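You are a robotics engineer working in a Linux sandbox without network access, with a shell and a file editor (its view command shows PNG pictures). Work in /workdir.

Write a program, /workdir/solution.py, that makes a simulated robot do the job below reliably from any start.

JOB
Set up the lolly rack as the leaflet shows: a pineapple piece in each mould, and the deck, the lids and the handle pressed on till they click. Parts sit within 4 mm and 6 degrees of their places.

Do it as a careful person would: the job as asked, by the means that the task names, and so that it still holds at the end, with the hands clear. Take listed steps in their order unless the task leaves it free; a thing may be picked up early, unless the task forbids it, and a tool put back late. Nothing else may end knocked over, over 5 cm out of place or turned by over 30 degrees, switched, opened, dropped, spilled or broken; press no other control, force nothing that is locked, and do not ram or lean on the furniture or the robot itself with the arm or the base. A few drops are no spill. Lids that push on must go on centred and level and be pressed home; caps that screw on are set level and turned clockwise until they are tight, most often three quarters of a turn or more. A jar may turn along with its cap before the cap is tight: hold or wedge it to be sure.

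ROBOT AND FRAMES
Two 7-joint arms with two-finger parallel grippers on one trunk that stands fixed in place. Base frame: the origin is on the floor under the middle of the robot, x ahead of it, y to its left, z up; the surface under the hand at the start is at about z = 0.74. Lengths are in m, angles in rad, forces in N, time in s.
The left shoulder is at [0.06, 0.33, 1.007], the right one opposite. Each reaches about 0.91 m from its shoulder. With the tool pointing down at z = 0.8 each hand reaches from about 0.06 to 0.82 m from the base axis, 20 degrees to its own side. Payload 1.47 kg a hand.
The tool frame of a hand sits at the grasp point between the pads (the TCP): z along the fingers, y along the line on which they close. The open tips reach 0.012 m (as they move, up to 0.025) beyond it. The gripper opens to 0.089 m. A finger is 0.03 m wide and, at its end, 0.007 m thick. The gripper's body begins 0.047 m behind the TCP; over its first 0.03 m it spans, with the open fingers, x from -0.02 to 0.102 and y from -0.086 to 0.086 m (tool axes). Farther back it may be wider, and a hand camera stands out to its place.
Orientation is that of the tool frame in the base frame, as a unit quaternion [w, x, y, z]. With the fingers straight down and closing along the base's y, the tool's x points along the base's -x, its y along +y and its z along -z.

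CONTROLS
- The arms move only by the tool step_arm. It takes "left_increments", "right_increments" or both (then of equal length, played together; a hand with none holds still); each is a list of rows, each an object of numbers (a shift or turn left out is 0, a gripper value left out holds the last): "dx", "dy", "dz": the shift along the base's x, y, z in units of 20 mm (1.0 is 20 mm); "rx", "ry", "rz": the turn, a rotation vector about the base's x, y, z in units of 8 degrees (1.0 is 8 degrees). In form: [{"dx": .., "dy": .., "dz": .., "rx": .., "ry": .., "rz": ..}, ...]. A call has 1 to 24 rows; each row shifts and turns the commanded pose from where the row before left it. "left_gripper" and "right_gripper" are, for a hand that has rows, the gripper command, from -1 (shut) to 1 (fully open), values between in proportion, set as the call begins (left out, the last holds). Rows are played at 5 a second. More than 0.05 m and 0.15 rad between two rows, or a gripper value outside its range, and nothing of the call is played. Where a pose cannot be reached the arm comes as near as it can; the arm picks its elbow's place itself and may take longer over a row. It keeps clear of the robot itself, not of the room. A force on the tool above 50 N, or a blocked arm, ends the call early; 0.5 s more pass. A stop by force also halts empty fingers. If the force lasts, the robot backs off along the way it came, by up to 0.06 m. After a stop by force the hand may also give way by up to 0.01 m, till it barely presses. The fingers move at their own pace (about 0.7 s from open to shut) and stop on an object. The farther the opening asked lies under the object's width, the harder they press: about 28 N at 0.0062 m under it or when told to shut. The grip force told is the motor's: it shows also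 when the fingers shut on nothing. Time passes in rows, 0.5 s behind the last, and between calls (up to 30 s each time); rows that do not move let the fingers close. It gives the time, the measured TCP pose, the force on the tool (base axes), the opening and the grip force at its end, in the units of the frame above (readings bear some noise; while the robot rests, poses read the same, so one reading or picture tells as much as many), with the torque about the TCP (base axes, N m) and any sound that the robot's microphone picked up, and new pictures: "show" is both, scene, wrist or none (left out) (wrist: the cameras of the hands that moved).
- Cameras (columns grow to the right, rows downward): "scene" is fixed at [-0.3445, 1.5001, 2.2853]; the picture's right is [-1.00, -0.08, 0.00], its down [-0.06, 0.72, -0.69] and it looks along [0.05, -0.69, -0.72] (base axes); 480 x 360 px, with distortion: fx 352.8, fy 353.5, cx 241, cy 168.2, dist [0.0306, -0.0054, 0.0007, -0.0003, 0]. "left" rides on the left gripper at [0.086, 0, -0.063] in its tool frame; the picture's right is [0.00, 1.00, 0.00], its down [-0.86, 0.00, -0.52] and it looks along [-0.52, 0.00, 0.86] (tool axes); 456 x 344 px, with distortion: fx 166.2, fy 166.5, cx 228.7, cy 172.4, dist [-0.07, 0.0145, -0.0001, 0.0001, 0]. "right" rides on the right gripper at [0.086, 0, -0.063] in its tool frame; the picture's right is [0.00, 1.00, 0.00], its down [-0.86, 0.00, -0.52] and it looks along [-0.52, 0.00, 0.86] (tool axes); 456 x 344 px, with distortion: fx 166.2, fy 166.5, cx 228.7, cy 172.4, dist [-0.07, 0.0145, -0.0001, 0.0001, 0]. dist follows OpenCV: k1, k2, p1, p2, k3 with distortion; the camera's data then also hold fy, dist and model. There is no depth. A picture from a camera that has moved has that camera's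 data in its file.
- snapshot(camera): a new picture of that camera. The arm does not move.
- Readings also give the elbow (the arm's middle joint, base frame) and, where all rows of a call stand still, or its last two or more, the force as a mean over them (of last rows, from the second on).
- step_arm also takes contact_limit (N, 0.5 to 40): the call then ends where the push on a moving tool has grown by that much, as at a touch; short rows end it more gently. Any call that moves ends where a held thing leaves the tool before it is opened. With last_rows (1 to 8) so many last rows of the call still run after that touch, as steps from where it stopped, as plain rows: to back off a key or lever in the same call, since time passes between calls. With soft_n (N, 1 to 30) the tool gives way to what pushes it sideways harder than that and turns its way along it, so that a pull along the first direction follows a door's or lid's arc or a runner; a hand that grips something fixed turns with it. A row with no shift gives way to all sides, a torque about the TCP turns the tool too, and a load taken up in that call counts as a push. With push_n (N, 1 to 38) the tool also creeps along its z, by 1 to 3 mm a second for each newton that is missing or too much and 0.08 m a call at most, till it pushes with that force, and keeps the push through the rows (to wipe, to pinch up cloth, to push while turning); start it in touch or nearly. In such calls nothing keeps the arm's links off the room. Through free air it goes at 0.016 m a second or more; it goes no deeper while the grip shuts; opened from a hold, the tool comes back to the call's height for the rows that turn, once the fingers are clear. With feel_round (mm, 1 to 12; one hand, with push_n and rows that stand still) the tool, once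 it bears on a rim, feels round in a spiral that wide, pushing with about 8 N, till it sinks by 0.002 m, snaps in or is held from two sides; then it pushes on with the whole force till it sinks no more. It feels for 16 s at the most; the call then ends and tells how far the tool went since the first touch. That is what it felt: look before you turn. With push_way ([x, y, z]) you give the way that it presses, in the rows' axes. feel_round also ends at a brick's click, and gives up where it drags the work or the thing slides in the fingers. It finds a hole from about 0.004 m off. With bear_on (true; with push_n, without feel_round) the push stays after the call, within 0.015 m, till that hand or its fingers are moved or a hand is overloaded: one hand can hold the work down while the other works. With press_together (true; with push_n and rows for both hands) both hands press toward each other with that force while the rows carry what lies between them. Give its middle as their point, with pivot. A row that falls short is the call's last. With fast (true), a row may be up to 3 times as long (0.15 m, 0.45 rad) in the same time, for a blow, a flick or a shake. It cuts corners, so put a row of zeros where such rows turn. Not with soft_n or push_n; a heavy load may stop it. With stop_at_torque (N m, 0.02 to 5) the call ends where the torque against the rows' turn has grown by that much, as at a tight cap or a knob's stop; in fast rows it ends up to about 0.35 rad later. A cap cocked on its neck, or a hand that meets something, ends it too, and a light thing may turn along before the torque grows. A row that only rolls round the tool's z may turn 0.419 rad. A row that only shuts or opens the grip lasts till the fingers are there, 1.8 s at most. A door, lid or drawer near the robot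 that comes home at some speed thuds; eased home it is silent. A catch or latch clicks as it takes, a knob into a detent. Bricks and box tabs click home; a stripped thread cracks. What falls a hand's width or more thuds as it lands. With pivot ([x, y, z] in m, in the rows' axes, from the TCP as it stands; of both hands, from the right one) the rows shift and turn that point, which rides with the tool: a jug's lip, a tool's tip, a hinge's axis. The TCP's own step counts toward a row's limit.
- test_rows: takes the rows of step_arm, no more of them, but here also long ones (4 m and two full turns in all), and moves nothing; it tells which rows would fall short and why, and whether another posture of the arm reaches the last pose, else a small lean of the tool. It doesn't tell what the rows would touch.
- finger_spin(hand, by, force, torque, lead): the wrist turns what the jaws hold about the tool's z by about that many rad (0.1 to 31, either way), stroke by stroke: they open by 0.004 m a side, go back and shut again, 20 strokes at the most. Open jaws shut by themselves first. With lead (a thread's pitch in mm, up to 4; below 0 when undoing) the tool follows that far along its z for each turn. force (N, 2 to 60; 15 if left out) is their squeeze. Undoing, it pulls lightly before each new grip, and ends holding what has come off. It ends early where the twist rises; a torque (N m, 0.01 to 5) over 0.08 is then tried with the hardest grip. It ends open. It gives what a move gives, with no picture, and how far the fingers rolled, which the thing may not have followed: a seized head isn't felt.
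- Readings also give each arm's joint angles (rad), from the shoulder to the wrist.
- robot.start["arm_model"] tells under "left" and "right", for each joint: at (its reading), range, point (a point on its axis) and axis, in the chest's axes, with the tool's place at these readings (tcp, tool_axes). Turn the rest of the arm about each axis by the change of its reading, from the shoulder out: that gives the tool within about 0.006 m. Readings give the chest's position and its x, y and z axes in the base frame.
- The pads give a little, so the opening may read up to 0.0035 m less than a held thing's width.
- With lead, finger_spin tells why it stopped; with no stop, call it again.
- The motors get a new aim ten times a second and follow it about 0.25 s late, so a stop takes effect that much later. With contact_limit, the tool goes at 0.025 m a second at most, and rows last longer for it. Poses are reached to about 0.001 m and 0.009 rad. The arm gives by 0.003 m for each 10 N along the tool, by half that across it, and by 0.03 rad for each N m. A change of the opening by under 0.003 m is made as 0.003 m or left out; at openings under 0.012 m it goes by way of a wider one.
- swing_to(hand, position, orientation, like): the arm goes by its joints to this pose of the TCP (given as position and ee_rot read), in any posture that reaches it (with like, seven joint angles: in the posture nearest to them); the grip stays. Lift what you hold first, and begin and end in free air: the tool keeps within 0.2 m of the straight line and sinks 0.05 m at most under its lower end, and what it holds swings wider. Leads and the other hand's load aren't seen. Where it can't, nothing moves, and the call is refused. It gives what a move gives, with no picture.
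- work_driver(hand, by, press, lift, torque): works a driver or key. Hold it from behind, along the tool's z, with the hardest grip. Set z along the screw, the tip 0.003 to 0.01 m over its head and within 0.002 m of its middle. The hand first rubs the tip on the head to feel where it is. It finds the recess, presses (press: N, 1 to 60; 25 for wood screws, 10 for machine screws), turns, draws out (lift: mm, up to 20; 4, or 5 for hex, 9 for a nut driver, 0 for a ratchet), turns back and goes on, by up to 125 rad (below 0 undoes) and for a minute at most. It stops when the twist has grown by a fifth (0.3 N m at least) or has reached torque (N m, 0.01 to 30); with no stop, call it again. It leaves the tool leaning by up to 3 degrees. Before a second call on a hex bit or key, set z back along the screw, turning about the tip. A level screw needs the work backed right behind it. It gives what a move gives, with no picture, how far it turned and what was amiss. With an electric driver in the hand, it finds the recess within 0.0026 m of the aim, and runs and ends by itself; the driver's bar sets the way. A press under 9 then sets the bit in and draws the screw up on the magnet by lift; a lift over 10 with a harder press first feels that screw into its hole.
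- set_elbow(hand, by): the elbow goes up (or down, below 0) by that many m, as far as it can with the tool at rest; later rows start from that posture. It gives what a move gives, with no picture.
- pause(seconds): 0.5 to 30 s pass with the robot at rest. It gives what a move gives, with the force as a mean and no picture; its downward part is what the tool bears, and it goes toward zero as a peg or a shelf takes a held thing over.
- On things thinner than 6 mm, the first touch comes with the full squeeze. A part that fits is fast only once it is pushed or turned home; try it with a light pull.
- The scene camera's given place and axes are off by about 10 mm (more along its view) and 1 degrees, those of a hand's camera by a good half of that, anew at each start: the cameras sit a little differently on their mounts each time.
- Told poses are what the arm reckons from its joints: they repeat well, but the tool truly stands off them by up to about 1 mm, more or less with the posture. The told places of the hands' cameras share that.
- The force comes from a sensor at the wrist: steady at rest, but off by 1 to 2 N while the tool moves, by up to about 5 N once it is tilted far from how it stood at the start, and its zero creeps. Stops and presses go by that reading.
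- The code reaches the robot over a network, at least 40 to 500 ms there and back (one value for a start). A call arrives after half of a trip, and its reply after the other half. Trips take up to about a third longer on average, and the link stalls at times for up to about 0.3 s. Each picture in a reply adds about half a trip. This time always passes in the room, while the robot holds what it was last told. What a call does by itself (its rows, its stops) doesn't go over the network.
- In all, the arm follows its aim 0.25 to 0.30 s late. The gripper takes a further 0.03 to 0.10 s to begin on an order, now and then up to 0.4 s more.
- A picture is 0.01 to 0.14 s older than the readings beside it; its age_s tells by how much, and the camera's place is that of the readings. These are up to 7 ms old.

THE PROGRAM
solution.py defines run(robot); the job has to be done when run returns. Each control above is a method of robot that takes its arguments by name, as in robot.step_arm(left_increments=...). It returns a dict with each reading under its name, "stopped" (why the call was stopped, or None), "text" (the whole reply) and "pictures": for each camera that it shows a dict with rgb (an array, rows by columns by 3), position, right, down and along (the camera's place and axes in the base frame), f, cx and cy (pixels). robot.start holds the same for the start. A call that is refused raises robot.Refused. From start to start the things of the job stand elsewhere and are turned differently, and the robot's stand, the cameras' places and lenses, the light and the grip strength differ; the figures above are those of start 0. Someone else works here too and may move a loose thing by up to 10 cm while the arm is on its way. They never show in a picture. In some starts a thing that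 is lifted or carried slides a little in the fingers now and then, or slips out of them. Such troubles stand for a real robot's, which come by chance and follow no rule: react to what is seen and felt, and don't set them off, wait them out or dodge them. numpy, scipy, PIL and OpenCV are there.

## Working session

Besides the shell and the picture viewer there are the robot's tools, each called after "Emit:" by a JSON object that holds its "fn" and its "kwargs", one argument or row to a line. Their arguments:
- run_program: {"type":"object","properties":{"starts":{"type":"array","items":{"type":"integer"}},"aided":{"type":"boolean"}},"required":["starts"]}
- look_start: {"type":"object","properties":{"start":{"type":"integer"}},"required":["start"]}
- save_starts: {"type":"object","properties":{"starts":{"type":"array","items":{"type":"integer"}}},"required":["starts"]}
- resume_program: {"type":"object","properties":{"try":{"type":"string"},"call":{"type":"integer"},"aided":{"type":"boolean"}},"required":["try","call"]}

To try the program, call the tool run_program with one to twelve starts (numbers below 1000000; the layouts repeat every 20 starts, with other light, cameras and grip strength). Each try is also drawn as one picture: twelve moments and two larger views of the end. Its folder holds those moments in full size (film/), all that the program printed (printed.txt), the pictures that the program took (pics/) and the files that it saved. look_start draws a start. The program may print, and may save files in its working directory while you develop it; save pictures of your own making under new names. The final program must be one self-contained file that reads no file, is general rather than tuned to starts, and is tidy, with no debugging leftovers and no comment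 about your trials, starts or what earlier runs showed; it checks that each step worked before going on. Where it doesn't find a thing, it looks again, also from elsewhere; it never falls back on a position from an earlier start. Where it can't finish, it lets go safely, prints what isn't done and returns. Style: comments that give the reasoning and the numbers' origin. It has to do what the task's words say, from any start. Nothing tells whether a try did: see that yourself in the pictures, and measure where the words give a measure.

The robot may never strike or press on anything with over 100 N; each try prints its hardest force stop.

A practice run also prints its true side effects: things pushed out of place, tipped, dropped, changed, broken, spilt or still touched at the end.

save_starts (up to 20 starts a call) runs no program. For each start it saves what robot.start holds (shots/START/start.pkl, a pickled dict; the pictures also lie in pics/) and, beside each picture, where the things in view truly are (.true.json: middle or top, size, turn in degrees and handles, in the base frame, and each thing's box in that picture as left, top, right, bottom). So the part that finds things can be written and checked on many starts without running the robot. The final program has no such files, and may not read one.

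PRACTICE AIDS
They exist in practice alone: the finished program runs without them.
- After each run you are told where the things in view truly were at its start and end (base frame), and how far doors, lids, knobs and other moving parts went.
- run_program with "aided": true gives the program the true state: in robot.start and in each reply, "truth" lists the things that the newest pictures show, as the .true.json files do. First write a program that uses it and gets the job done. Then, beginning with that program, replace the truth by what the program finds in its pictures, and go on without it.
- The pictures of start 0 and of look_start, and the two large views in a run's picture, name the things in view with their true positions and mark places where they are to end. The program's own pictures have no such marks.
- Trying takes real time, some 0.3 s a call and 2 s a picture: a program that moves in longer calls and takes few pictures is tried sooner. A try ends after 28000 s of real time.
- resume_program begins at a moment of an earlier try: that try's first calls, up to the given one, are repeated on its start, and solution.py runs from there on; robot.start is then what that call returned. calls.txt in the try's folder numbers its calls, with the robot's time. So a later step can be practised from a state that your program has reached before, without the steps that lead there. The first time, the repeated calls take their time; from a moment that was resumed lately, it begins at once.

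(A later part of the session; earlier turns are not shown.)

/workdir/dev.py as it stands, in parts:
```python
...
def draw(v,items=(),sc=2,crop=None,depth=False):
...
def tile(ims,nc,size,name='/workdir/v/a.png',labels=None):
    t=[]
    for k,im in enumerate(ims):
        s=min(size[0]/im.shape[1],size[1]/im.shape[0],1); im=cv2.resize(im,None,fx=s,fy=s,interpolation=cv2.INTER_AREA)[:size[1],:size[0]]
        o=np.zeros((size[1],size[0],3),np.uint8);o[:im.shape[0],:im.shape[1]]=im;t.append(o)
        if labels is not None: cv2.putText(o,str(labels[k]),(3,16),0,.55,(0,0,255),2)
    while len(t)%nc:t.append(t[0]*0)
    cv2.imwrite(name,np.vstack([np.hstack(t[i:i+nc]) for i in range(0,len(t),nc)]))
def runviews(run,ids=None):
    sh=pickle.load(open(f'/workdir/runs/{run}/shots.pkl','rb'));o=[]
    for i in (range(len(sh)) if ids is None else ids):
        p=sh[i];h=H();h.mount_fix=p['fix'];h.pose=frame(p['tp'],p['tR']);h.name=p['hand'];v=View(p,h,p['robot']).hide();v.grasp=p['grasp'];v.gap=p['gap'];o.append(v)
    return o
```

```bash
cd /workdir && cat src/d_arm.py
```

```text
# ------------------------------------------------------------------------------------------------
# Moving
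# ------------------------------------------------------------------------------------------------

class Trouble(Exception):
    """A step did not go as planned; the caller looks again and starts it anew."""


class Arm:
    """The joints of one arm, to judge which poses it reaches with ease."""

    def __init__(self, model, chest):
        self.at, self.range = np.array(model['at']), np.array(model['range'])
        self.points, self.axes = apply(chest, model['point']), unit(np.array(model['axis']) @ chest[:3, :3].T)
        self.tool = chest @ frame(model['tcp'], np.array(model['tool_axes']).T)
        self.shoulder = self.points[1]
        # Elbow up and wrist straight: the posture that the arm keeps to when it has the choice.
        self.easy = self.at * (1, 0, 0, 1, 0, 1, 0)
        self.easy_place = self.forward(self.easy[None])[0][0, :3, 3]

    def forward(self, angles):
        """The tool's poses, and each joint's axis and a point on it."""
        T, axes, points = np.tile(np.eye(4), (len(angles), 1, 1)), [], []
        for axis, point, by in zip(self.axes, self.points, (angles - self.at).T):
            axes.append(T[:, :3, :3] @ axis)
            points.append(T[:, :3, :3] @ point + T[:, :3, 3])
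            joint = np.tile(np.eye(4), (len(angles), 1, 1))
            joint[:, :3, :3] = turn(by[:, None] * axis)
            joint[:, :3, 3] = point - joint[:, :3, :3] @ point
            T = T @ joint
        return T @ self.tool, np.stack(axes, 1), np.stack(points, 1)

    def solve(self, poses):
        """Joint angles for the poses, and the strain of each: 0 is easy, 1 or more is out of reach."""
        poses = np.asarray(poses)
        out, ahead = poses[:, :3, 3] - 0.2 * poses[:, :3, 2] - self.shoulder, self.easy_place - self.shoulder
        easy = np.tile(self.easy, (len(poses), 1))
        easy[:, 0] += self.axes[0, 2] * (np.arctan2(out[:, 1], out[:, 0]) - np.arctan2(ahead[1], ahead[0]))
        q = easy.copy()
        for k in range(16):
            # Six joints bring the tool's place and z axis there; the seventh then gives the twist.
            T, axes, points = self.forward(q)
            miss = np.c_[poses[:, :3, 3] - T[:, :3, 3], 0.3 * (poses[:, :3, 2] - T[:, :3, 2])]
            slope = np.concatenate([np.cross(axes, T[:, None, :3, 3] - points),
                                    0.3 * np.cross(axes, T[:, None, :3, 2])], -1)[:, :6]
            ease = 0.002 * (k < 10) * np.array([0, 0, 1, 0, 0.3, 0])
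            pull = (slope @ miss[..., None])[..., 0] + ease * (easy - q)[:, :6]
            step = np.linalg.solve(slope @ slope.swapaxes(1, 2) + np.diag(ease + 0.0006), pull[..., None])[..., 0]
            q[:, :6] = np.clip(q[:, :6] + np.clip(step, -0.4, 0.4), *self.range[:6].T * 0.95)
        q[:, 6] = np.arctan2((np.cross(T[:, :3, 0], poses[:, :3, 0]) * axes[:, 6]).sum(1),
                             (T[:, :3, 0] * poses[:, :3, 0]).sum(1))
        stretch = np.linalg.norm(points[:, 5] - self.shoulder, axis=1)      # 0.649 with a straight arm
        strain = np.max([ramp(stretch, 0.56, 0.636), ramp(-stretch, -0.26, -0.15), ramp(np.abs(q[:, 6]), 2.2, 2.9),
                         ramp(np.abs(q[:, 4]), 1.4, 2.4), ramp(np.linalg.norm(miss, axis=1), 0.002, 0.004)], 0)
        return q, strain


def between(A, B, step=0.035, extra_twist=0.0):
    """Poses from A to B in rows of at most `step` and 0.13 rad. The tool's z swings the short way;
    a whole extra turn about it lets the wrist go round the other way."""
    swing = unit(np.cross(A[:3, 2], B[:3, 2])) * np.arccos(np.clip(A[:3, 2] @ B[:3, 2], -1, 1))
    twist = turn_of((turn(swing) @ A[:3, :3]).T @ B[:3, :3])[2] + extra_twist
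    shift = B[:3, 3] - A[:3, 3]
    n = int(max(np.linalg.norm(shift) / step, np.hypot(np.linalg.norm(swing), twist) / 0.13)) + 1
    return [frame(A[:3, 3] + s * shift, turn(s * swing) @ A[:3, :3] @ turn(s * twist * Z))
            for s in np.arange(1, n + 1) / n]


def rows_through(poses):
    """step_arm's rows, in its units of 20 mm and 8 degrees, from the first pose through the rest."""
    steps = [np.r_[(B[:3, 3] - A[:3, 3]) / 0.02, turn_of(B[:3, :3] @ A[:3, :3].T) / (8 * DEG)]
             for A, B in zip(poses, poses[1:])]
    return [dict(zip(('dx', 'dy', 'dz', 'rx', 'ry', 'rz'), map(float, step))) for step in steps]


DOWN = np.diag([-1.0, 1.0, -1.0])
TABLE_BOX = box((0, 2000), (-1500, 1500), (-100, 0), frame(Z * TABLE))
CAMERA = np.array([0.086, 0, -0.063])


class Hand:
    def __init__(self, robot, name):
        self.robot, self.name, self.other = robot, name, None
        start = robot.start
        self.arm = Arm(start['arm_model'][name], frame(start['chest position'], np.array(start['chest axes']).T))
        self.mount_fix = np.eye(4)
        self.load, self.grasp = None, None          # the part held, and its pose in the tool's frame
        self.read(start)
        self.aim = self.pose

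    def read(self, reply):
        w, x, y, z = reply[self.name + '_ee_rot']
        self.pose = frame(reply[self.name + '_position'], Rotation.from_quat([x, y, z, w]).as_matrix())
        self.gap, self.force = reply[self.name + '_finger_gap'], np.array(reply[self.name + '_force'])
        self.squeeze = reply[self.name + '_grip_force']
        self.joints = np.array(reply[self.name + '_joint angles'])

    def heard(self, reply):
        self.read(reply)
        self.other.read(reply)
        self.sound = reply.get('heard') or ''
        self.text = reply['text']
        # Rows add to the commanded pose, which a stop or a shortfall puts where the tool is.
        way, angle = apart(self.aim, self.pose)
        if reply['stopped'] or way > 0.0025 or angle > 1.5 * DEG:
            self.aim = self.pose
        return reply['stopped']

    def boxes(self, gap=None):
        held = placed(self.grasp, self.load.boxes) if self.load else []
        return gripper_boxes(self.gap if gap is None else gap) + held

    def play(self, poses, **options):
        """Go through the poses; gives the reason if the robot stopped before the end."""
        for k in range(0, len(poses), 24):
            rows, self.aim = rows_through([self.aim] + poses[k:k + 24]), poses[k:k + 24][-1]
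            stopped = self.heard(self.robot.step_arm(**{self.name + '_increments': rows}, **options))
            if stopped:
                return stopped
        return None

    def follow(self, poses, **options):
        """Go through the poses, with two still rows to settle, and make sure of the arrival."""
        stopped = self.play(poses + poses[-1:] * 2, **options)
        for _ in range(2):
            way, angle = apart(self.pose, poses[-1])
            if stopped or way > 0.03 or way < 0.0015 and angle < 0.8 * DEG:
                break
            self.aim = self.pose
            stopped = self.play(between(self.aim, poses[-1], 0.005) + poses[-1:] * 2, **options)
        way, angle = apart(self.pose, poses[-1])
        if stopped or way > 0.004 or angle > 2.5 * DEG:
            raise Trouble(f'the {self.name} hand did not get there: {stopped or "out of reach"}')

    def straight(self, target, step=0.012, **options):
        self.follow(between(self.aim, target, step), **options)

    def open_to(self, gap):
        """The command runs in proportion from -1 (shut) to 1 (open)."""
        self.play([self.aim], **{self.name + '_gripper': float(np.clip(2 * gap / OPEN - 1, -1, 1))})

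    def reaches(self, poses):
        """Ask the robot whether it could go through these poses from where it is."""
        picks = np.unique(np.linspace(0, len(poses) - 1, 24).round().astype(int))
        try:
            reply = self.robot.test_rows(**{self.name + '_increments': rows_through([self.aim] + [poses[k] for k in picks])})
        except self.robot.Refused:
            return False
        return 'short' not in reply['text']

    def routes(self, target):
        """Ways to the target, the shorter first: straight, or up and perhaps back, across and down."""
        def over(T, height, back):
            towards = unit((self.arm.shoulder - T[:3, 3]) * (1, 1, 0))
            return shifted(T, Z * max(height - T[2, 3], 0) + back * towards)
        low = min(self.aim[2, 3], target[2, 3])
        for height, back in [(0, 0), (max(low + 0.05, 0.93), 0), (0.98, 0.05), (1.04, 0.1), (1.12, 0.17)]:
            first, last = over(self.aim, height, back), over(target, height, back)
            up = between(self.aim, first) + [first] if height else []
            down = [last] + between(last, target, 0.025) if height else []
            for extra in (0, 2 * np.pi, -2 * np.pi):
                yield up + between(first, last, extra_twist=extra) + down

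    def route(self, target, obstacles, then=()):
        """A way to the target that is free and in reach, also for the poses that are to follow."""
        obstacles = list(obstacles) + [TABLE_BOX] + placed(self.other.pose, self.other.boxes())
        ends = np.array([self.aim, target])
        at_ends = clearance(ends, self.boxes(), obstacles) - 0.002
        for poses in self.routes(target):
            # 20 mm of room are kept, but for the last bit at an end that has less.
            away = np.linalg.norm(np.array(poses)[:, None, :3, 3] - ends[:, :3, 3], axis=-1)
            wanted = np.minimum((at_ends + 0.15 * away).min(1), 0.02)
            if len(poses) > 110 or (clearance(poses, self.boxes(), obstacles) < wanted).any():
                continue
            twist = np.unwrap(np.r_[self.joints[6], self.arm.solve(poses)[0][:, 6]])
            if np.abs(twist[1:]).max() < 3.3 and abs(twist[-1]) < np.pi and self.reaches(poses + list(then)):
                return poses
        return None

    def travel(self, target, obstacles):
        poses = self.route(target, obstacles)
        if poses is None:
            raise Trouble(f'the {self.name} hand finds no free way')
        self.follow(poses)

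    def view(self):
        picture = self.robot.snapshot(camera=self.name)['pictures'][self.name]
        robot = placed(self.pose, gripper_boxes(self.gap)) + placed(self.other.pose, gripper_boxes(self.other.gap))
        return View(picture, self, robot)
```

```bash
cd /workdir && cat src/e_scene.py src/f_grasp.py src/y_dev.py
```

```text
# ------------------------------------------------------------------------------------------------
# Keeping track of the things on the table
# ------------------------------------------------------------------------------------------------

class Thing:
    def __init__(self, part, pose):
        self.part, self.pose = part, pose

    @property
    def boxes(self):
        return placed(self.pose, self.part.boxes)


# Loose parts stand up to 105 mm tall, so above this slab the hand is safe before they are known.
CLUTTER = box((100, 1200), (-800, 1000), (0, 110), frame(Z * TABLE))


def viewing_axes():
    leans = [np.zeros(3)] + [axis * angle * DEG for axis in (X, -X, Y, -Y) for angle in (18, 36, 54)]
    return np.array([turn(Z * yaw * DEG) @ DOWN @ turn(lean) for yaw in range(0, 360, 15) for lean in leans])


VIEWING_AXES = viewing_axes()
# Lines of sight in the tool's axes that pass clear of the fingers and of the picture's rim.
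SIGHT_LINES = unit(np.array([(-0.3, 0, 1), (0, 0, 1), (-0.1, 0.35, 1), (-0.1, -0.35, 1)]))


class Scene:
    def __init__(self, robot):
        self.robot, self.things = robot, []
        self.left, self.right = Hand(robot, 'left'), Hand(robot, 'right')
        self.left.other, self.right.other = self.right, self.left

    def add(self, part, pose):
        self.things.append(Thing(part, pose))
        return self.things[-1]

    def all(self, part):
        return [thing for thing in self.things if thing.part is part]

    def obstacles(self, *but):
        return [b for thing in self.things if thing not in but for b in thing.boxes]

    def screens(self, *but):
        """What blocks a camera's sight; one can see through the moulds."""
        return self.obstacles(*but, *self.all(MOULD))

    def park(self, hand):
        side = np.sign(hand.arm.shoulder[1])
        rest = frame((0.33, 0.5 * side, 1.08), turn(Z * side * 90 * DEG) @ DOWN)
        if apart(hand.pose, rest)[0] > 0.02:
            hand.travel(rest, self.obstacles() + [CLUTTER])

    def look(self, hand, point, earlier=(), near=0.2, but=(), steep=62, turned=0.0):
        """A view of a point from about `near` away and `steep` degrees above, from another side than
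        the earlier views. With `turned`, the hand should also be turned otherwise than it was then."""
        axes, lines, ranges = (a.ravel() for a in np.indices((len(VIEWING_AXES), len(SIGHT_LINES), 3)))
        axes, ranges = VIEWING_AXES[axes], near * np.array([1, 1.25, 1.6])[ranges]
        sight = (axes @ SIGHT_LINES[lines, :, None])[..., 0]
        eyes = point - sight * ranges[:, None]
        poses = np.tile(np.eye(4), (len(axes), 1, 1))
        poses[:, :3, :3], poses[:, :3, 3] = axes, eyes - axes @ CAMERA

        def turned_from(T):
            return np.arccos(np.clip(((axes * T[:3, :3]).sum((1, 2)) - 1) / 2, -1, 1))
        cost = 0.35 * turned_from(hand.pose) + 2 * (ranges / near - 1) + 0.15 * (lines > 0)
        cost += ((np.arcsin(-sight[:, 2]) / DEG - steep) / 25) ** 2 + 0.4 * (1 + axes[:, 2, 2])
        for view in earlier:
            angle = np.arccos(np.clip(sight @ unit(point - view.pose[:3, 3]), -1, 1))
            cost += 2.5 * ramp(-angle, -45 * DEG, 0) + turned * ramp(-turned_from(view.tool), -90 * DEG, 0)
        cost[poses[:, 2, 3] < TABLE + 0.14] = np.inf
        order = np.argsort(cost)[:1500]
        poses, eyes, cost = poses[order], eyes[order], cost[order]
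        strain = hand.arm.solve(poses)[1]
        obstacles = self.obstacles() + [CLUTTER]
        cost += strain + 99 * (strain > 0.9) + 99 * (clearance(poses, hand.boxes(), obstacles) < 0.02)
        sight = point + np.linspace(0.15, 1, 18)[:, None, None] * (eyes - point)
        cost += 3 * (distance(sight, self.screens(*but)) < 0.003).any(0)
        for k in np.argsort(cost)[:12]:
            way = hand.route(poses[k], obstacles) if cost[k] < 99 else None
            if way:
                hand.follow(way)
                return hand.view().hide(self.screens(*but))
        raise Trouble(f'the {hand.name} camera cannot be brought to look at {point.round(2)}')

    def inspect(self, hand, point, count, **options):
        views = []
        while len(views) < count:
            views.append(self.look(hand, point, views, **options))
        return views


# ------------------------------------------------------------------------------------------------
# Choosing grasps
# ------------------------------------------------------------------------------------------------

class Grips:
    """Tool poses, in a part's frame, that pinch the same two faces: the fingertips go `depth` past
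    each of the points, coming along `way` turned about the closing axis by each of the angles."""

    def __init__(self, points, closing, way, angles, width, depth, spare, cost=0.0):
        self.width, self.opening = width * MM, (width + 2 * spare) * MM
        poses, costs = [], []
        for point in np.atleast_2d(points) * MM:
            for angle in angles:
                z = turn(closing * angle * DEG) @ way
                for y in (closing, -closing):
                    poses.append(frame(point + z * (depth * MM - tip_reach(self.width)), np.c_[np.cross(y, z), y, z]))
                    costs.append(cost + 0.6 * (min(abs(angle), 90) / 45) ** 2)
        self.poses, self.costs = np.array(poses), np.array(costs)


def backed(poses, by):
    return poses @ frame(-Z * by)


def lifted(poses, by):
    return frame(Z * by) @ poses


HOVER = 0.05
TILTS = range(-60, 61, 10)
DECK.grips = [Grips((0, 0, 21), Y, -Z, (0,), 8, 15.5, 12)]
MOULD.grips = [Grips((0, 0, -1), Y, -Z, TILTS, 32, 12, 5), Grips((0, 0, -1), X, -Z, TILTS, 54, 12, 6, cost=1.5)]
PIECE.grips = [Grips((0, 0, 16), X, -Z, (0,), 24, 11, 7)]
# How far each part is lifted straight out of its place, and lowered straight into the rack.
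DECK.rise, MOULD.rise, PIECE.rise = 0.04, 0.1, 0.03


def effort(hand, poses, grips, obstacles, rise, own=()):
    """What it costs a hand to pinch or let go at these poses; infinite where it cannot."""
    strain = np.max([hand.arm.solve(p)[1] for p in (poses, backed(poses, HOVER), lifted(poses, rise))], 0)
    obstacles = obstacles + [TABLE_BOX]
    opened, shut = gripper_boxes(grips.opening), gripper_boxes(grips.width)
    room = np.min([clearance(backed(poses, by), opened, obstacles + list(own), 0.008) for by in (0, 0.012, 0.028, HOVER)] +
                  [clearance(lifted(poses, by), shut, obstacles, 0.008) for by in (0, 0.015, 0.04)], 0)
    return np.where((strain < 0.97) & (room > 0.001), 1.5 * strain ** 2 + 2 * (1 - room / 0.008) ** 2, np.inf)


class Plan:
    def __init__(self, cost, hand, thing, grips, grasp, goal):
        self.cost, self.hand, self.thing, self.grips, self.grasp, self.goal = cost, hand, thing, grips, grasp, goal


def plans(scene, hand, thing, goals):
    """Ways for one hand to take a thing to one of the goals, the best first."""
    part, others, found = thing.part, scene.obstacles(thing), []
    for grips in part.grips:
        taking = grips.costs + effort(hand, thing.pose @ grips.poses, grips, others, part.rise, thing.boxes)
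        able = np.flatnonzero(np.isfinite(taking))
        if not len(able):
            continue
        twins = [T for goal in goals for T in (goal, goal @ HALF_TURN)]
        poses = np.vstack([T @ grips.poses[able] for T in twins])
        leaving = effort(hand, poses, grips, others, part.rise).reshape(len(twins), -1)
        for j, k in np.argwhere(np.isfinite(leaving)):
            turning = 0.15 * apart(thing.pose, twins[j])[1]
            found.append(Plan(taking[able[k]] + leaving[j, k] + turning, hand, thing, grips, grips.poses[able[k]], twins[j]))
    return sorted(found, key=lambda plan: plan.cost)


# ---- development only ----
import pickle as _pk, time as _time
_LOG = {'views': [], 'notes': []}
_view = Hand.view
def _logged_view(self):
    v = _view(self)
    _LOG['views'].append(v)
    v.tag = _LOG.get('tag'); v.gap = self.gap; v.grasp = self.grasp; v.number = len(_LOG['views']) - 1
    return v
Hand.view = _logged_view
_init = View.__init__
def _keep(self, picture, hand, robot_boxes):
    _init(self, picture, hand, robot_boxes); self.picture = {k: picture[k] for k in picture}
View.__init__ = _keep
def pp(T): return '(%.1f %.1f %.1f y%.1f t%.1f)' % (*(T[:3, 3] * 1000), yaw_of(T) / DEG, tilt_of(T) / DEG)
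def p6(T): return str(np.r_[T[:3, 3] * 1000, turn_of(T[:3, :3]) / DEG].round(1).tolist())
_lines = []
def log(*a):
    _lines.append('[%d] ' % len(_LOG['views']) + ' '.join(str(x) for x in a))
def dump():
    _pk.dump([dict(v.picture, hand=v.hand.name, tp=v.tool[:3, 3], tR=v.tool[:3, :3], gap=v.gap, fix=v.hand.mount_fix, robot=v.robot_boxes, grasp=v.grasp, tag=v.tag) for v in _LOG['views']], open('shots.pkl', 'wb'))
    _pk.dump(_LOG['notes'], open('notes.pkl', 'wb'))
    open('log.txt', 'w').write('\n'.join(_lines) + '\n')
```

```bash
cd /workdir && cat xhead.py x2.py x3.py dev.py show.py t6.py
```

```text
def run(robot):
    try:
        work(robot)
    except Exception:
        import traceback; log(traceback.format_exc()); print(traceback.format_exc())
    dump()

def survey(robot):
    s = Scene(robot); L, R = s.left, s.right
    V = [View(robot.start['pictures'][h.name], h, placed(L.pose, L.boxes()) + placed(R.pose, R.boxes())).hide() for h in (L, R)]
    s.leaflet = s.add(LEAFLET, search(V, LEAFLET, TABLE, cell=.006, yaws=np.arange(-120, -59, 4), least=.2)[0])
    for v in V: v.hide(s.screens())
    s.deck = s.add(DECK, search(V[:1], DECK, TABLE + .004, cell=.005)[0])
    s.base = s.add(BASE, search(V[:1], BASE, TABLE, cell=.005)[0])
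    s.holder = s.add(HOLDER, search(V[1:], HOLDER, TABLE, cell=.005, yaws=np.arange(-180, 180, 6), least=.3)[0])
    s.park(R)
    V = s.inspect(L, s.deck.pose[:3, 3], 4, near=0.22, but=[s.deck, s.base], turned=2)
    V += s.inspect(L, s.base.pose[:3, 3] + .02 * Z, 3, near=0.2, but=[s.deck, s.base], turned=2)
    for reaches in ((14, 10, 6, 4), (3, 2, 2)):
        f = fit_together(V, [(DECK, s.deck.pose, RESTING), (BASE, s.base.pose, RESTING)], reaches, calibrate=L)
        s.deck.pose, s.base.pose = f[0].pose, f[1].pose
        for v in V: v.hide(s.screens(s.deck, s.base))
    log('cal', p6(L.mount_fix), [(pp(x.pose), round(x.support, 2), x.count) for x in f])
    return s


def run(robot):
    try:
        work(robot)
    except Exception:
        import traceback; log(traceback.format_exc()); print(traceback.format_exc())
    dump()

def survey(robot):
    s = Scene(robot); L, R = s.left, s.right
    V = [View(robot.start['pictures'][h.name], h, placed(L.pose, L.boxes()) + placed(R.pose, R.boxes())).hide() for h in (L, R)]
    s.leaflet = s.add(LEAFLET, search(V, LEAFLET, TABLE, cell=.006, yaws=np.arange(-120, -59, 4), least=.2)[0])
    for v in V: v.hide(s.screens())
    s.deck = s.add(DECK, search(V[:1], DECK, TABLE + .004, cell=.005)[0])
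    s.base = s.add(BASE, search(V[:1], BASE, TABLE, cell=.005)[0])
    s.holder = s.add(HOLDER, search(V[1:], HOLDER, TABLE, cell=.005, yaws=np.arange(-180, 180, 6), least=.3)[0])
    s.park(R)
    V = s.inspect(L, s.deck.pose[:3, 3], 4, near=0.22, but=[s.deck, s.base], turned=2)
    V += s.inspect(L, s.base.pose[:3, 3] + .02 * Z, 3, near=0.2, but=[s.deck, s.base], turned=2)
    for reaches in ((14, 10, 6, 4), (3, 2, 2)):
        f = fit_together(V, [(DECK, s.deck.pose, RESTING), (BASE, s.base.pose, RESTING)], reaches, calibrate=L)
        s.deck.pose, s.base.pose = f[0].pose, f[1].pose
        for v in V: v.hide(s.screens(s.deck, s.base))
    log('cal', p6(L.mount_fix), [(pp(x.pose), round(x.support, 2), x.count) for x in f])
    return s


def take(s, P, unsure=spread(3, 3, .5, .3, .3, 4), close=0):
    for plan in P[:10]:
        hand, thing = plan.hand, plan.thing
        at = thing.pose @ plan.grasp
        if abs(hand.gap - plan.grips.opening) > .003: hand.open_to(plan.grips.opening)
        way = hand.route(backed(at, HOVER), s.obstacles(), then=[at, lifted(at, thing.part.rise)])
        if way: break
        log('no way', pp(at))
    hand.follow(way)
    f = fit([hand.view().hide(s.screens(thing))], thing.part, thing.pose, unsure, (4, 3, 2))
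    log('hover', p6(inv(thing.pose) @ f.pose), round(f.support, 2), f.count, 'tilt', 180 - tilt_of(at) / DEG, plan.grips.width)
    if f.good(.6, 10): thing.pose = f.pose
    at = thing.pose @ plan.grasp
    hand.straight(backed(at, .02)); hand.straight(at, .005, contact_limit=6)
    for c in np.atleast_1d(close):
        hand.open_to(c); log('gap', c, hand.gap, hand.squeeze, hand.force)
        if hand.squeeze > 2: break
    hand.load, hand.grasp = thing.part, inv(plan.grasp)
    s.things.remove(thing)
    hand.straight(lifted(at, thing.part.rise), .015)
    log('lifted', hand.gap, hand.squeeze, hand.force)
    return plan

def inhand(s, hand):
    v = hand.view().hide()
    f = fit([v], hand.load, hand.pose @ hand.grasp, spread(3, 1.5, 3, 2, 5, 2), (5, 3, 2))
    log('in hand', p6(inv(hand.pose @ hand.grasp) @ f.pose), round(f.support, 2), f.count)
    return v, f

def work(robot):
    t0 = _time.time()
    s = survey(robot); L = s.left
    deck0 = s.deck.pose
    plan = take(s, plans(s, L, s.deck, [lifted(s.base.pose, DECK_SEAT)]))
    L.straight(lifted(L.aim, .09), .02)
    L.travel(lifted(plan.goal @ plan.grasp, .04), s.obstacles())
    v, f = inhand(s, L); L.grasp = inv(L.pose) @ f.pose
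    seat = plan.goal @ inv(L.grasp)
    L.straight(lifted(seat, .012))
    L.play(between(L.aim, lifted(seat, -.003), .002), contact_limit=5); log('touch', p6(inv(seat) @ L.pose))
    L.play([L.aim] * 12, push_n=38, soft_n=2); log('push', p6(inv(seat) @ L.pose), L.force, L.sound)
    L.open_to(0.03); L.load = None; log('open', p6(inv(seat) @ L.pose), L.force, L.gap)
    L.straight(lifted(seat, .08))
    s.deck = s.add(DECK, plan.goal)
    f = fit([L.view().hide(s.screens(s.deck, s.base))], DECK, s.deck.pose, spread(3, 3, .3, .2, .2, 2)); log('deck', p6(inv(s.deck.pose) @ f.pose), f.support)
    s.deck.pose = f.pose
    L.open_to(OPEN)
    V = s.inspect(L, deck0[:3, 3] + (.14, 0, .085), 2, near=.2)
    V += s.inspect(L, deck0[:3, 3] + (.26, .03, .085), 2, near=.2, steep=55)
    for p in search(V, MOULD, TABLE + .087, area=((.4, 1), (.2, .8)), cell=.002, least=.2, most=12):
        f = fit(V, MOULD, p, spread(5, 5, 4, .3, .3, 10), reaches=(4, 3, 2, 2))
        log('mould', pp(f.pose), round(f.support, 2), f.count)
        if f.good(.75): s.add(MOULD, f.pose)
    cells = [s.deck.pose @ frame((x * MM, y * MM, RIM_SEAT - DECK_SEAT)) for x, y in CELLS]
    todo = sorted(s.all(MOULD), key=lambda m: -np.linalg.norm(m.pose[:2, 3] - (.06, .33)))
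    seated = []
    for m in todo:
        plan = take(s, plans(s, L, m, cells))
        L.travel(lifted(plan.goal @ plan.grasp, .105), s.obstacles())
        v, f = inhand(s, L)
        if f.good(.6, 12): L.grasp = inv(L.pose) @ f.pose
        f = fit([v], DECK, s.deck.pose, spread(3, 3, .3, .2, .2, 2)); log('deck', p6(inv(s.deck.pose) @ f.pose), f.support, f.count)
        seat = plan.goal @ inv(L.grasp)
        L.straight(lifted(seat, .065))
        st = L.play(between(L.aim, lifted(seat, -.003), .005) + [lifted(seat, -.003)] * 2, contact_limit=4); log('touch', bool(st), p6(plan.goal @ inv(L.pose @ L.grasp))[:0], ((L.pose[:3, 3] - seat[:3, 3]) * 1000).round(1), L.force)
        L.open_to(plan.grips.opening); L.load = None
        L.straight(backed(seat, HOVER))
        f = fit([L.view().hide(s.screens(s.deck))], MOULD, plan.goal, spread(3, 3, 5, 3, 3, 4)); log('seated', p6(inv(plan.goal) @ f.pose), round(f.support, 2), f.count)
        seated.append(s.add(MOULD, plan.goal)); cells = [c for c in cells if apart(c, plan.goal)[0] > .01]
    L.open_to(OPEN)
    V = s.inspect(L, s.deck.pose[:3, 3] + .03 * Z, 3, near=.17, but=[s.deck])
    for m in seated:
        f = fit(V, MOULD, m.pose, spread(3, 3, 5, 3, 3, 4)); log('seated', p6(inv(m.pose) @ f.pose), round(f.support, 2), f.count)
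    V = s.inspect(L, s.base.pose[:3, 3] + (-.17, 0, .01), 3, near=.19)
    for p in search(V, PIECE, TABLE + .004, area=around(shifted(s.base.pose, (-.17, 0, 0)), .12), cell=.0015, least=.4, most=8, spacing=.02):
        f = fit(V, PIECE, p, spread(5, 5, 1, .3, .3, 15), reaches=(4, 3, 2, 2))
        log('piece', pp(f.pose), round(f.support, 2), f.count)
        if f.good(.3): s.add(PIECE, f.pose)
    for k, (piece, m) in enumerate(zip(s.all(PIECE), seated)):
        plan = take(s, plans(s, L, piece, [lifted(m.pose, -.002)]), close=[0] if k == 5 else [.0265, .0235, .0205, .0175] if k % 2 else [.025, .022, .019])
        seat = plan.goal @ plan.grasp
        L.travel(lifted(seat, .03), s.obstacles())
        inhand(s, L)
        L.straight(seat, .005, contact_limit=5)
        L.open_to(plan.grips.opening); L.load = None; log('let go', L.sound)
        L.straight(lifted(seat, .05)); log(L.sound)
    L.open_to(OPEN)
    V = s.inspect(L, s.deck.pose[:3, 3] + .03 * Z, 3, near=.17, but=[s.deck], steep=85)
    log('time', _time.time() - t0, _time.process_time())

def run(robot):
    try:
        work(robot)
    except Exception:
        import traceback; log(traceback.format_exc()); print(traceback.format_exc())
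    dump()

def survey(robot):
    s = Scene(robot); L, R = s.left, s.right
    V = [View(robot.start['pictures'][h.name], h, placed(L.pose, L.boxes()) + placed(R.pose, R.boxes())).hide() for h in (L, R)]
    s.leaflet = s.add(LEAFLET, search(V, LEAFLET, TABLE, cell=.006, yaws=np.arange(-120, -59, 4), least=.2)[0])
    for v in V: v.hide(s.screens())
    s.deck = s.add(DECK, search(V[:1], DECK, TABLE + .004, cell=.005)[0])
    s.base = s.add(BASE, search(V[:1], BASE, TABLE, cell=.005)[0])
    s.holder = s.add(HOLDER, search(V[1:], HOLDER, TABLE, cell=.005, yaws=np.arange(-180, 180, 6), least=.3)[0])
    s.park(R)
    V = s.inspect(L, s.deck.pose[:3, 3], 4, near=0.22, but=[s.deck, s.base], turned=2)
    V += s.inspect(L, s.base.pose[:3, 3] + .02 * Z, 3, near=0.2, but=[s.deck, s.base], turned=2)
    for reaches in ((14, 10, 6, 4), (3, 2, 2)):
        f = fit_together(V, [(DECK, s.deck.pose, RESTING), (BASE, s.base.pose, RESTING)], reaches, calibrate=L)
        s.deck.pose, s.base.pose = f[0].pose, f[1].pose
        for v in V: v.hide(s.screens(s.deck, s.base))
    log('cal', p6(L.mount_fix), [(pp(x.pose), round(x.support, 2), x.count) for x in f])
    return s


def work(robot):
    t0 = _time.time()
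    s = survey(robot); L, R = s.left, s.right
    V = list(_LOG['views'])
    for v in V: v.hide(s.screens(s.leaflet))
    old = s.leaflet.pose
    s.leaflet.pose = search(V, LEAFLET, TABLE, around(old, .06), cell=.003, yaws=yaw_of(old) / DEG + np.arange(-14, 15, 2), least=.1)[0]
    log('leaflet', pp(old), pp(s.leaflet.pose))
    s.park(L)
    V = s.inspect(R, s.base.pose[:3, 3] + .02 * Z, 5, near=0.22, but=[s.base, s.holder], turned=2)
    for reaches in ((14, 10, 6, 4), (3, 2, 2)):
        f = fit_together(V, [(BASE, s.base.pose, spread(1, 1, 1, .2, .2, .3))], reaches, calibrate=R)
        for v in V: v.hide(s.screens(s.base, s.holder))
    log('calR', p6(R.mount_fix), [(pp(x.pose), round(x.support, 2), x.count) for x in f])
    _LOG['tag'] = 'holder'
    W = s.inspect(R, s.holder.pose[:3, 3] + .02 * Z, 5, near=0.27, but=[s.holder])
    f = fit(W, HOLDER, s.holder.pose, RESTING, (10, 6, 4, 3, 2)); log('holder', pp(s.holder.pose), pp(f.pose), f.support, f.count)
    s.holder.pose = f.pose
    f = fit(W, HANDLE, s.holder.pose @ frame((0, .125, .004)), spread(3, 3, 3, 3, 1, 1), (6, 4, 3, 2)); log('handle', p6(inv(s.holder.pose) @ f.pose), f.support, f.count)
    s.handle = s.add(HANDLE, f.pose)
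    for v in W: v.hide(s.screens())
    for x in (-82, 0, 82):
        for y in (-45, 45):
            f = fit(W, LID, s.holder.pose @ frame((x * MM, y * MM, .06)), spread(2, 2, 2, 3, 3, 4), (4, 3, 2))
            log('slot', x, y, p6(inv(s.holder.pose) @ f.pose), round(f.support, 2), f.count)
            if f.good(.55): s.add(LID, f.pose)
    C = clumps(W, 'green', around(s.holder.pose, .33), [b for l in s.all(LID) for b in l.boxes])
    log('clumps', [c.round(3) for c in C])
    for k, c in enumerate(C[:5]):
        _LOG['tag'] = 'clump%d' % k
        s.inspect(R, c, 4, near=.19)
    _LOG['notes'] = dict(things=[([n for n in ('LEAFLET', 'DECK', 'BASE', 'HOLDER', 'HANDLE', 'LID') if globals()[n] is t.part][0], t.pose) for t in s.things], clumps=C)
    log('time', _time.time() - t0, _time.process_time())
# offline loader of the solution's sources
import os; os.environ.setdefault('OMP_NUM_THREADS','1')
import glob,pickle,json,time
for _f in sorted(glob.glob('/workdir/src/[a-x]_*.py')): exec(compile(open(_f).read(),_f,'exec'))
np.set_printoptions(precision=1,suppress=True,linewidth=170)
class H:
    def __init__(s,c=None): s.mount_fix=np.eye(4) if c is None else small_move(np.array(c[:6])); s.pose=np.eye(4)
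def mkview(p,h,boxes=()):
    h.pose=frame(p['tp'],p['tR']); return View(p,h,placed(h.pose,gripper_boxes(p['gap']))).hide(boxes)
def startviews(i,hands=None):
    d=pickle.load(open(f'/workdir/shots/{i}/start.pkl','rb'));o=[]
    for n in('left','right'):
        p=dict(d['pictures'][n]);q=d[n+'_ee_rot'];p.update(tp=d[n+'_position'],tR=Rotation.from_quat(q[1:]+q[:1]).as_matrix(),gap=OPEN);o.append(mkview(p,H()))
    return o
def truth(i):
    T={}
    for t in json.load(open(f'/workdir/shots/{i}/pics/000_left.true.json'))['things']:T.setdefault(t['name'],[]).append(t)
    return T
def pp(T): return '(%.1f %.1f %.1f y%.1f t%.1f)'%(*(T[:3,3]*1000),yaw_of(T)/DEG,tilt_of(T)/DEG)
def draw(v,items=(),sc=2,crop=None,depth=False):
    im=cv2.resize(np.clip(v.rgb[:,:,::-1],0,255).astype('u1'),None,fx=sc,fy=sc,interpolation=cv2.INTER_CUBIC);al=[]
    if depth:
        m=cv2.resize((v.depth<depth).astype('u1'),None,fx=sc,fy=sc,interpolation=cv2.INTER_NEAREST);cv2.drawContours(im,cv2.findContours(m,cv2.RETR_LIST,cv2.CHAIN_APPROX_NONE)[0],-1,(0,255,255),1)
    for part,T in items:
        if len(part.points): uv=v.outline(part,T)[1]
        else: uv=v.project(apply(T@part.boxes[0][0],lattice(np.linspace(-1,1,20),[0],[-1,1])*part.boxes[0][1]))
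        al.append(uv)
        for q in (uv+.5)*sc-.5: cv2.circle(im,(int(round(q[0])),int(round(q[1]))),1,(255,0,255),-1)
    if crop is not None and al and len(np.vstack(al)):
        uv=np.vstack(al);lo=np.maximum(uv.min(0)-crop,0)*sc;hi=(uv.max(0)+crop)*sc;im=im[int(lo[1]):int(hi[1]),int(lo[0]):int(hi[0])]
    return np.ascontiguousarray(im[::-1,::-1])
def tile(ims,nc,size,name='/workdir/v/a.png',labels=None):
    t=[]
    for k,im in enumerate(ims):
        s=min(size[0]/im.shape[1],size[1]/im.shape[0],1); im=cv2.resize(im,None,fx=s,fy=s,interpolation=cv2.INTER_AREA)[:size[1],:size[0]]
        o=np.zeros((size[1],size[0],3),np.uint8);o[:im.shape[0],:im.shape[1]]=im;t.append(o)
        if labels is not None: cv2.putText(o,str(labels[k]),(3,16),0,.55,(0,0,255),2)
    while len(t)%nc:t.append(t[0]*0)
    cv2.imwrite(name,np.vstack([np.hstack(t[i:i+nc]) for i in range(0,len(t),nc)]))
def runviews(run,ids=None):
    sh=pickle.load(open(f'/workdir/runs/{run}/shots.pkl','rb'));o=[]
    for i in (range(len(sh)) if ids is None else ids):
        p=sh[i];h=H();h.mount_fix=p['fix'];h.pose=frame(p['tp'],p['tR']);h.name=p['hand'];v=View(p,h,p['robot']).hide();v.grasp=p['grasp'];v.gap=p['gap'];o.append(v)
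    return o
from dev import *
import sys
# show.py run scale ncols ids...   (ids may be a-b)
run,sc,nc=sys.argv[1],float(sys.argv[2]),int(sys.argv[3]);ids=[]
for a in sys.argv[4:]:
    ids+=list(range(int(a.split('-')[0]),int(a.split('-')[1])+1)) if '-' in a else [int(a)]
tile([draw(v,(),sc,depth=float(os.environ.get('D',0))) for v in runviews(run,ids)],nc,(int(456*sc),int(344*sc)),labels=ids)
from dev import *
def tscene(i):
    class R: start=pickle.load(open(f'shots/{i}/start.pkl','rb'))
    s=Scene(R);T=truth(i);V=startviews(i)
    s.leaflet=s.add(LEAFLET,search(V,LEAFLET,TABLE,cell=.006,yaws=np.arange(-120,-59,4),least=.2)[0])
    b=T['lolly rack base'][0];s.base=s.add(BASE,level(*b['centre'][:2],TABLE,b['yaw']*DEG));s.deck=s.add(DECK,lifted(s.base.pose,DECK_SEAT))
    for m in T['tall lolly mould']: s.add(MOULD,level(*m['centre'][:2],m['foot_top_z'][1],m['yaw']*DEG))
    for m in T['pineapple piece']: s.add(PIECE,level(*m['centre'][:2],m['foot_top_z'][0],m['yaw']*DEG))
    return s
if __name__=='__main__':
  for i in range(20):
    s=tscene(i);cells=[s.base.pose@frame((x*MM,y*MM,RIM_SEAT)) for x,y in CELLS];o='%2d'%i;t0=time.time()
    todo=sorted(s.all(MOULD),key=lambda m:-np.linalg.norm(m.pose[:2,3]-(.06,.33)))
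    while todo:
        for m in todo:
            P=plans(s,s.left,m,cells)
            if P:break
        else: o+=' FAIL %s'%[pp(m.pose) for m in todo];break
        p=P[0];todo.remove(m);o+=' %s%s%d/%.1f'%('L' if m.pose[2,3]<.827 else '','y' if p.grips.width<.04 else 'x',180-tilt_of(p.grasp)/DEG,p.cost)
        m.pose=p.goal;cells=[c for c in cells if apart(c,p.goal)[0]>.01]
    print(o,'%.1fs'%(time.time()-t0))
```

View /workdir/start0/pics/000_right.png

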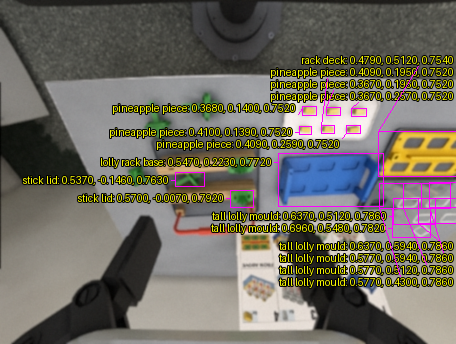

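```bash
cd /workdir && ls runs | tail -40 && nproc && free -g && for i in 20 22 23 24 25 26 28 29 30 31; do echo == $i; grep -E "holder|clumps|handle|time" runs/013_start$i/log.txt; done; cat > lv.py <<'E'
from dev import *
ims=[];lab=[]
for i in (20,22,23,24,25,26,28,29,30,31):
    v=runviews('013_start%d'%i,[12])[0]; ims.append(draw(v,(),1)); lab.append(i)
tile(ims,4,(456,344),labels=lab)
E
python lv.py
```

```text
002_start1
003_start0
004_start0
004_start2
004_start8
005_start0
006_start0
007_start0
007_start2
008_start0
009_start0
009_start14
009_start19
010_start14
011_start14
012_start14
013_start20
013_start21
013_start22
013_start23
013_start24
013_start25
013_start26
013_start27
013_start28
013_start29
013_start30
013_start31
2
               total        used        free      shared  buff/cache   available
Mem:               3           0           3           0           0           3
Swap:              0           0           0
== 20
[17] holder (525.0 -95.0 740.0 y-84.0 t0.0) (531.5 -91.7 740.8 y-85.2 t0.5) 0.7053941908713693 340
[17] handle [-0.2, 125.6, 4.1, 0.4, -0.3, -0.1] 0.8958333333333334 129
[17] clumps [array([ 0.537, -0.285,  0.763]), array([ 0.395, -0.202,  0.761]), array([ 0.361, -0.092,  0.763]), array([ 0.534, -0.139,  0.764])]
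[33] time 173.65101671218872 6.996968214
== 22
[17] holder (560.0 -150.0 740.0 y-90.0 t0.0) (572.1 -151.6 741.3 y-91.7 t0.1) 0.6296296296296297 391
[17] handle [0.1, 125.4, 3.5, -0.1, 0.2, -0.0] 0.8327868852459016 254
[17] clumps [array([ 0.525, -0.289,  0.79 ]), array([ 0.403, -0.15 ,  0.763]), array([ 0.476, -0.192,  0.765])]
[29] time 162.0463011264801 6.599628998
== 23
[17] holder (505.0 -250.0 740.0 y-90.0 t0.0) (516.1 -250.6 741.0 y-90.1 t0.1) 0.6268939393939394 331
[17] handle [0.1, 124.6, 4.3, 0.0, 0.1, 0.0] 0.7248908296943232 166
[17] clumps [array([ 0.391, -0.279,  0.761]), array([ 0.381, -0.395,  0.762]), array([ 0.654, -0.289,  0.773])]
[29] time 143.51802277565002 6.536814094
== 24
[17] holder (600.0 -205.0 740.0 y-90.0 t0.0) (595.0 -197.2 739.6 y-87.7 t0.1) 0.0430622009569378 27
[17] handle [-2.8, 124.9, 4.1, 0.5, -0.3, -0.2] 0.039660056657223795 14
[17] clumps [array([ 0.669, -0.279,  0.791]), array([ 0.668, -0.193,  0.79 ]), array([ 0.667, -0.11 ,  0.793]), array([ 0.576, -0.111,  0.8  ]), array([ 0.495, -0.35 ,  0.763]), array([ 0.488, -0.191,  0.762]), array([ 0.371, -0.446,  0.792]), array([ 0.83 , -0.117,  0.818]), array([ 0.298, -0.486,  0.782]), array([ 0.369, -0.444,  0.817])]
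[37] time 177.25286269187927 7.14373509
== 25
[17] holder (550.0 -50.0 740.0 y-84.0 t0.0) (564.2 -50.1 740.1 y-89.8 t0.2) 0.6850094876660342 361
[17] handle [0.2, 125.7, 4.0, 0.2, 0.0, -0.0] 0.8044280442804428 218
[17] clumps [array([ 0.717, -0.113,  0.765]), array([ 0.545, -0.041,  0.792]), array([ 0.5  , -0.148,  0.801]), array([ 0.439, -0.046,  0.76 ])]
[33] time 131.69595766067505 6.860247376
== 26
[17] holder (550.0 -155.0 740.0 y-84.0 t0.0) (565.5 -149.9 740.3 y-89.9 t0.1) 0.6330275229357798 345
[17] handle [0.2, 125.6, 3.9, 0.4, -0.1, -0.1] 0.863013698630137 189
[17] clumps [array([ 0.454, -0.294,  0.762]), array([ 0.452, -0.187,  0.762])]
[25] time 110.93758416175842 5.697609298
== 28
[17] holder (470.0 -130.0 740.0 y-84.0 t0.0) (477.9 -136.3 740.5 y-86.0 t0.1) 0.5743119266055046 313
[17] handle [-0.1, 125.5, 3.5, 0.1, -0.0, 0.1] 0.8552631578947368 260
[17] clumps [array([ 0.316, -0.136,  0.762]), array([ 0.335, -0.224,  0.761]), array([ 0.51 , -0.221,  0.804]), array([ 0.708, -0.03 ,  0.813]), array([0.709, 0.067, 0.825])]
[37] time 135.99730563163757 7.909563301
== 29
[17] holder (575.0 -130.0 740.0 y-84.0 t0.0) (583.2 -126.3 740.4 y-84.8 t0.2) 0.6446540880503144 410
[17] handle [0.3, 125.7, 4.7, 0.5, 0.0, 0.2] 0.8689320388349514 358
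[17] clumps [array([ 0.572, -0.218,  0.798]), array([ 0.583, -0.151,  0.763]), array([ 0.5  , -0.208,  0.766]), array([ 0.41 , -0.144,  0.759]), array([0.795, 0.035, 0.819]), array([0.764, 0.05 , 0.801]), array([0.755, 0.06 , 0.832])]
[37] time 170.5518114566803 7.760757197
== 30
[17] holder (605.0 -155.0 740.0 y-84.0 t0.0) (628.9 -142.9 740.7 y-87.8 t0.1) 0.6992366412213741 458
[17] handle [0.1, 125.2, 4.0, -0.1, -0.1, 0.0] 0.8664596273291926 279
[17] clumps [array([ 0.62 , -0.14 ,  0.776]), array([ 0.587, -0.272,  0.798]), array([ 0.437, -0.137,  0.763]), array([ 0.492, -0.282,  0.762]), array([ 0.851, -0.06 ,  0.813]), array([ 0.653, -0.073,  0.823]), array([ 0.696, -0.043,  0.784])]
[37] time 156.80305171012878 7.606742316
== 31
[17] holder (455.0 -100.0 740.0 y-90.0 t0.0) (466.2 -99.4 740.4 y-90.1 t0.1) 0.6200716845878136 346
[17] handle [0.2, 124.8, 4.0, -0.1, 0.0, 0.0] 0.83984375 215
[17] clumps [array([ 0.378, -0.219,  0.78 ]), array([ 0.286, -0.094,  0.762]), array([ 0.4  , -0.27 ,  0.759])]
[29] time 135.46981501579285 6.518289135
```

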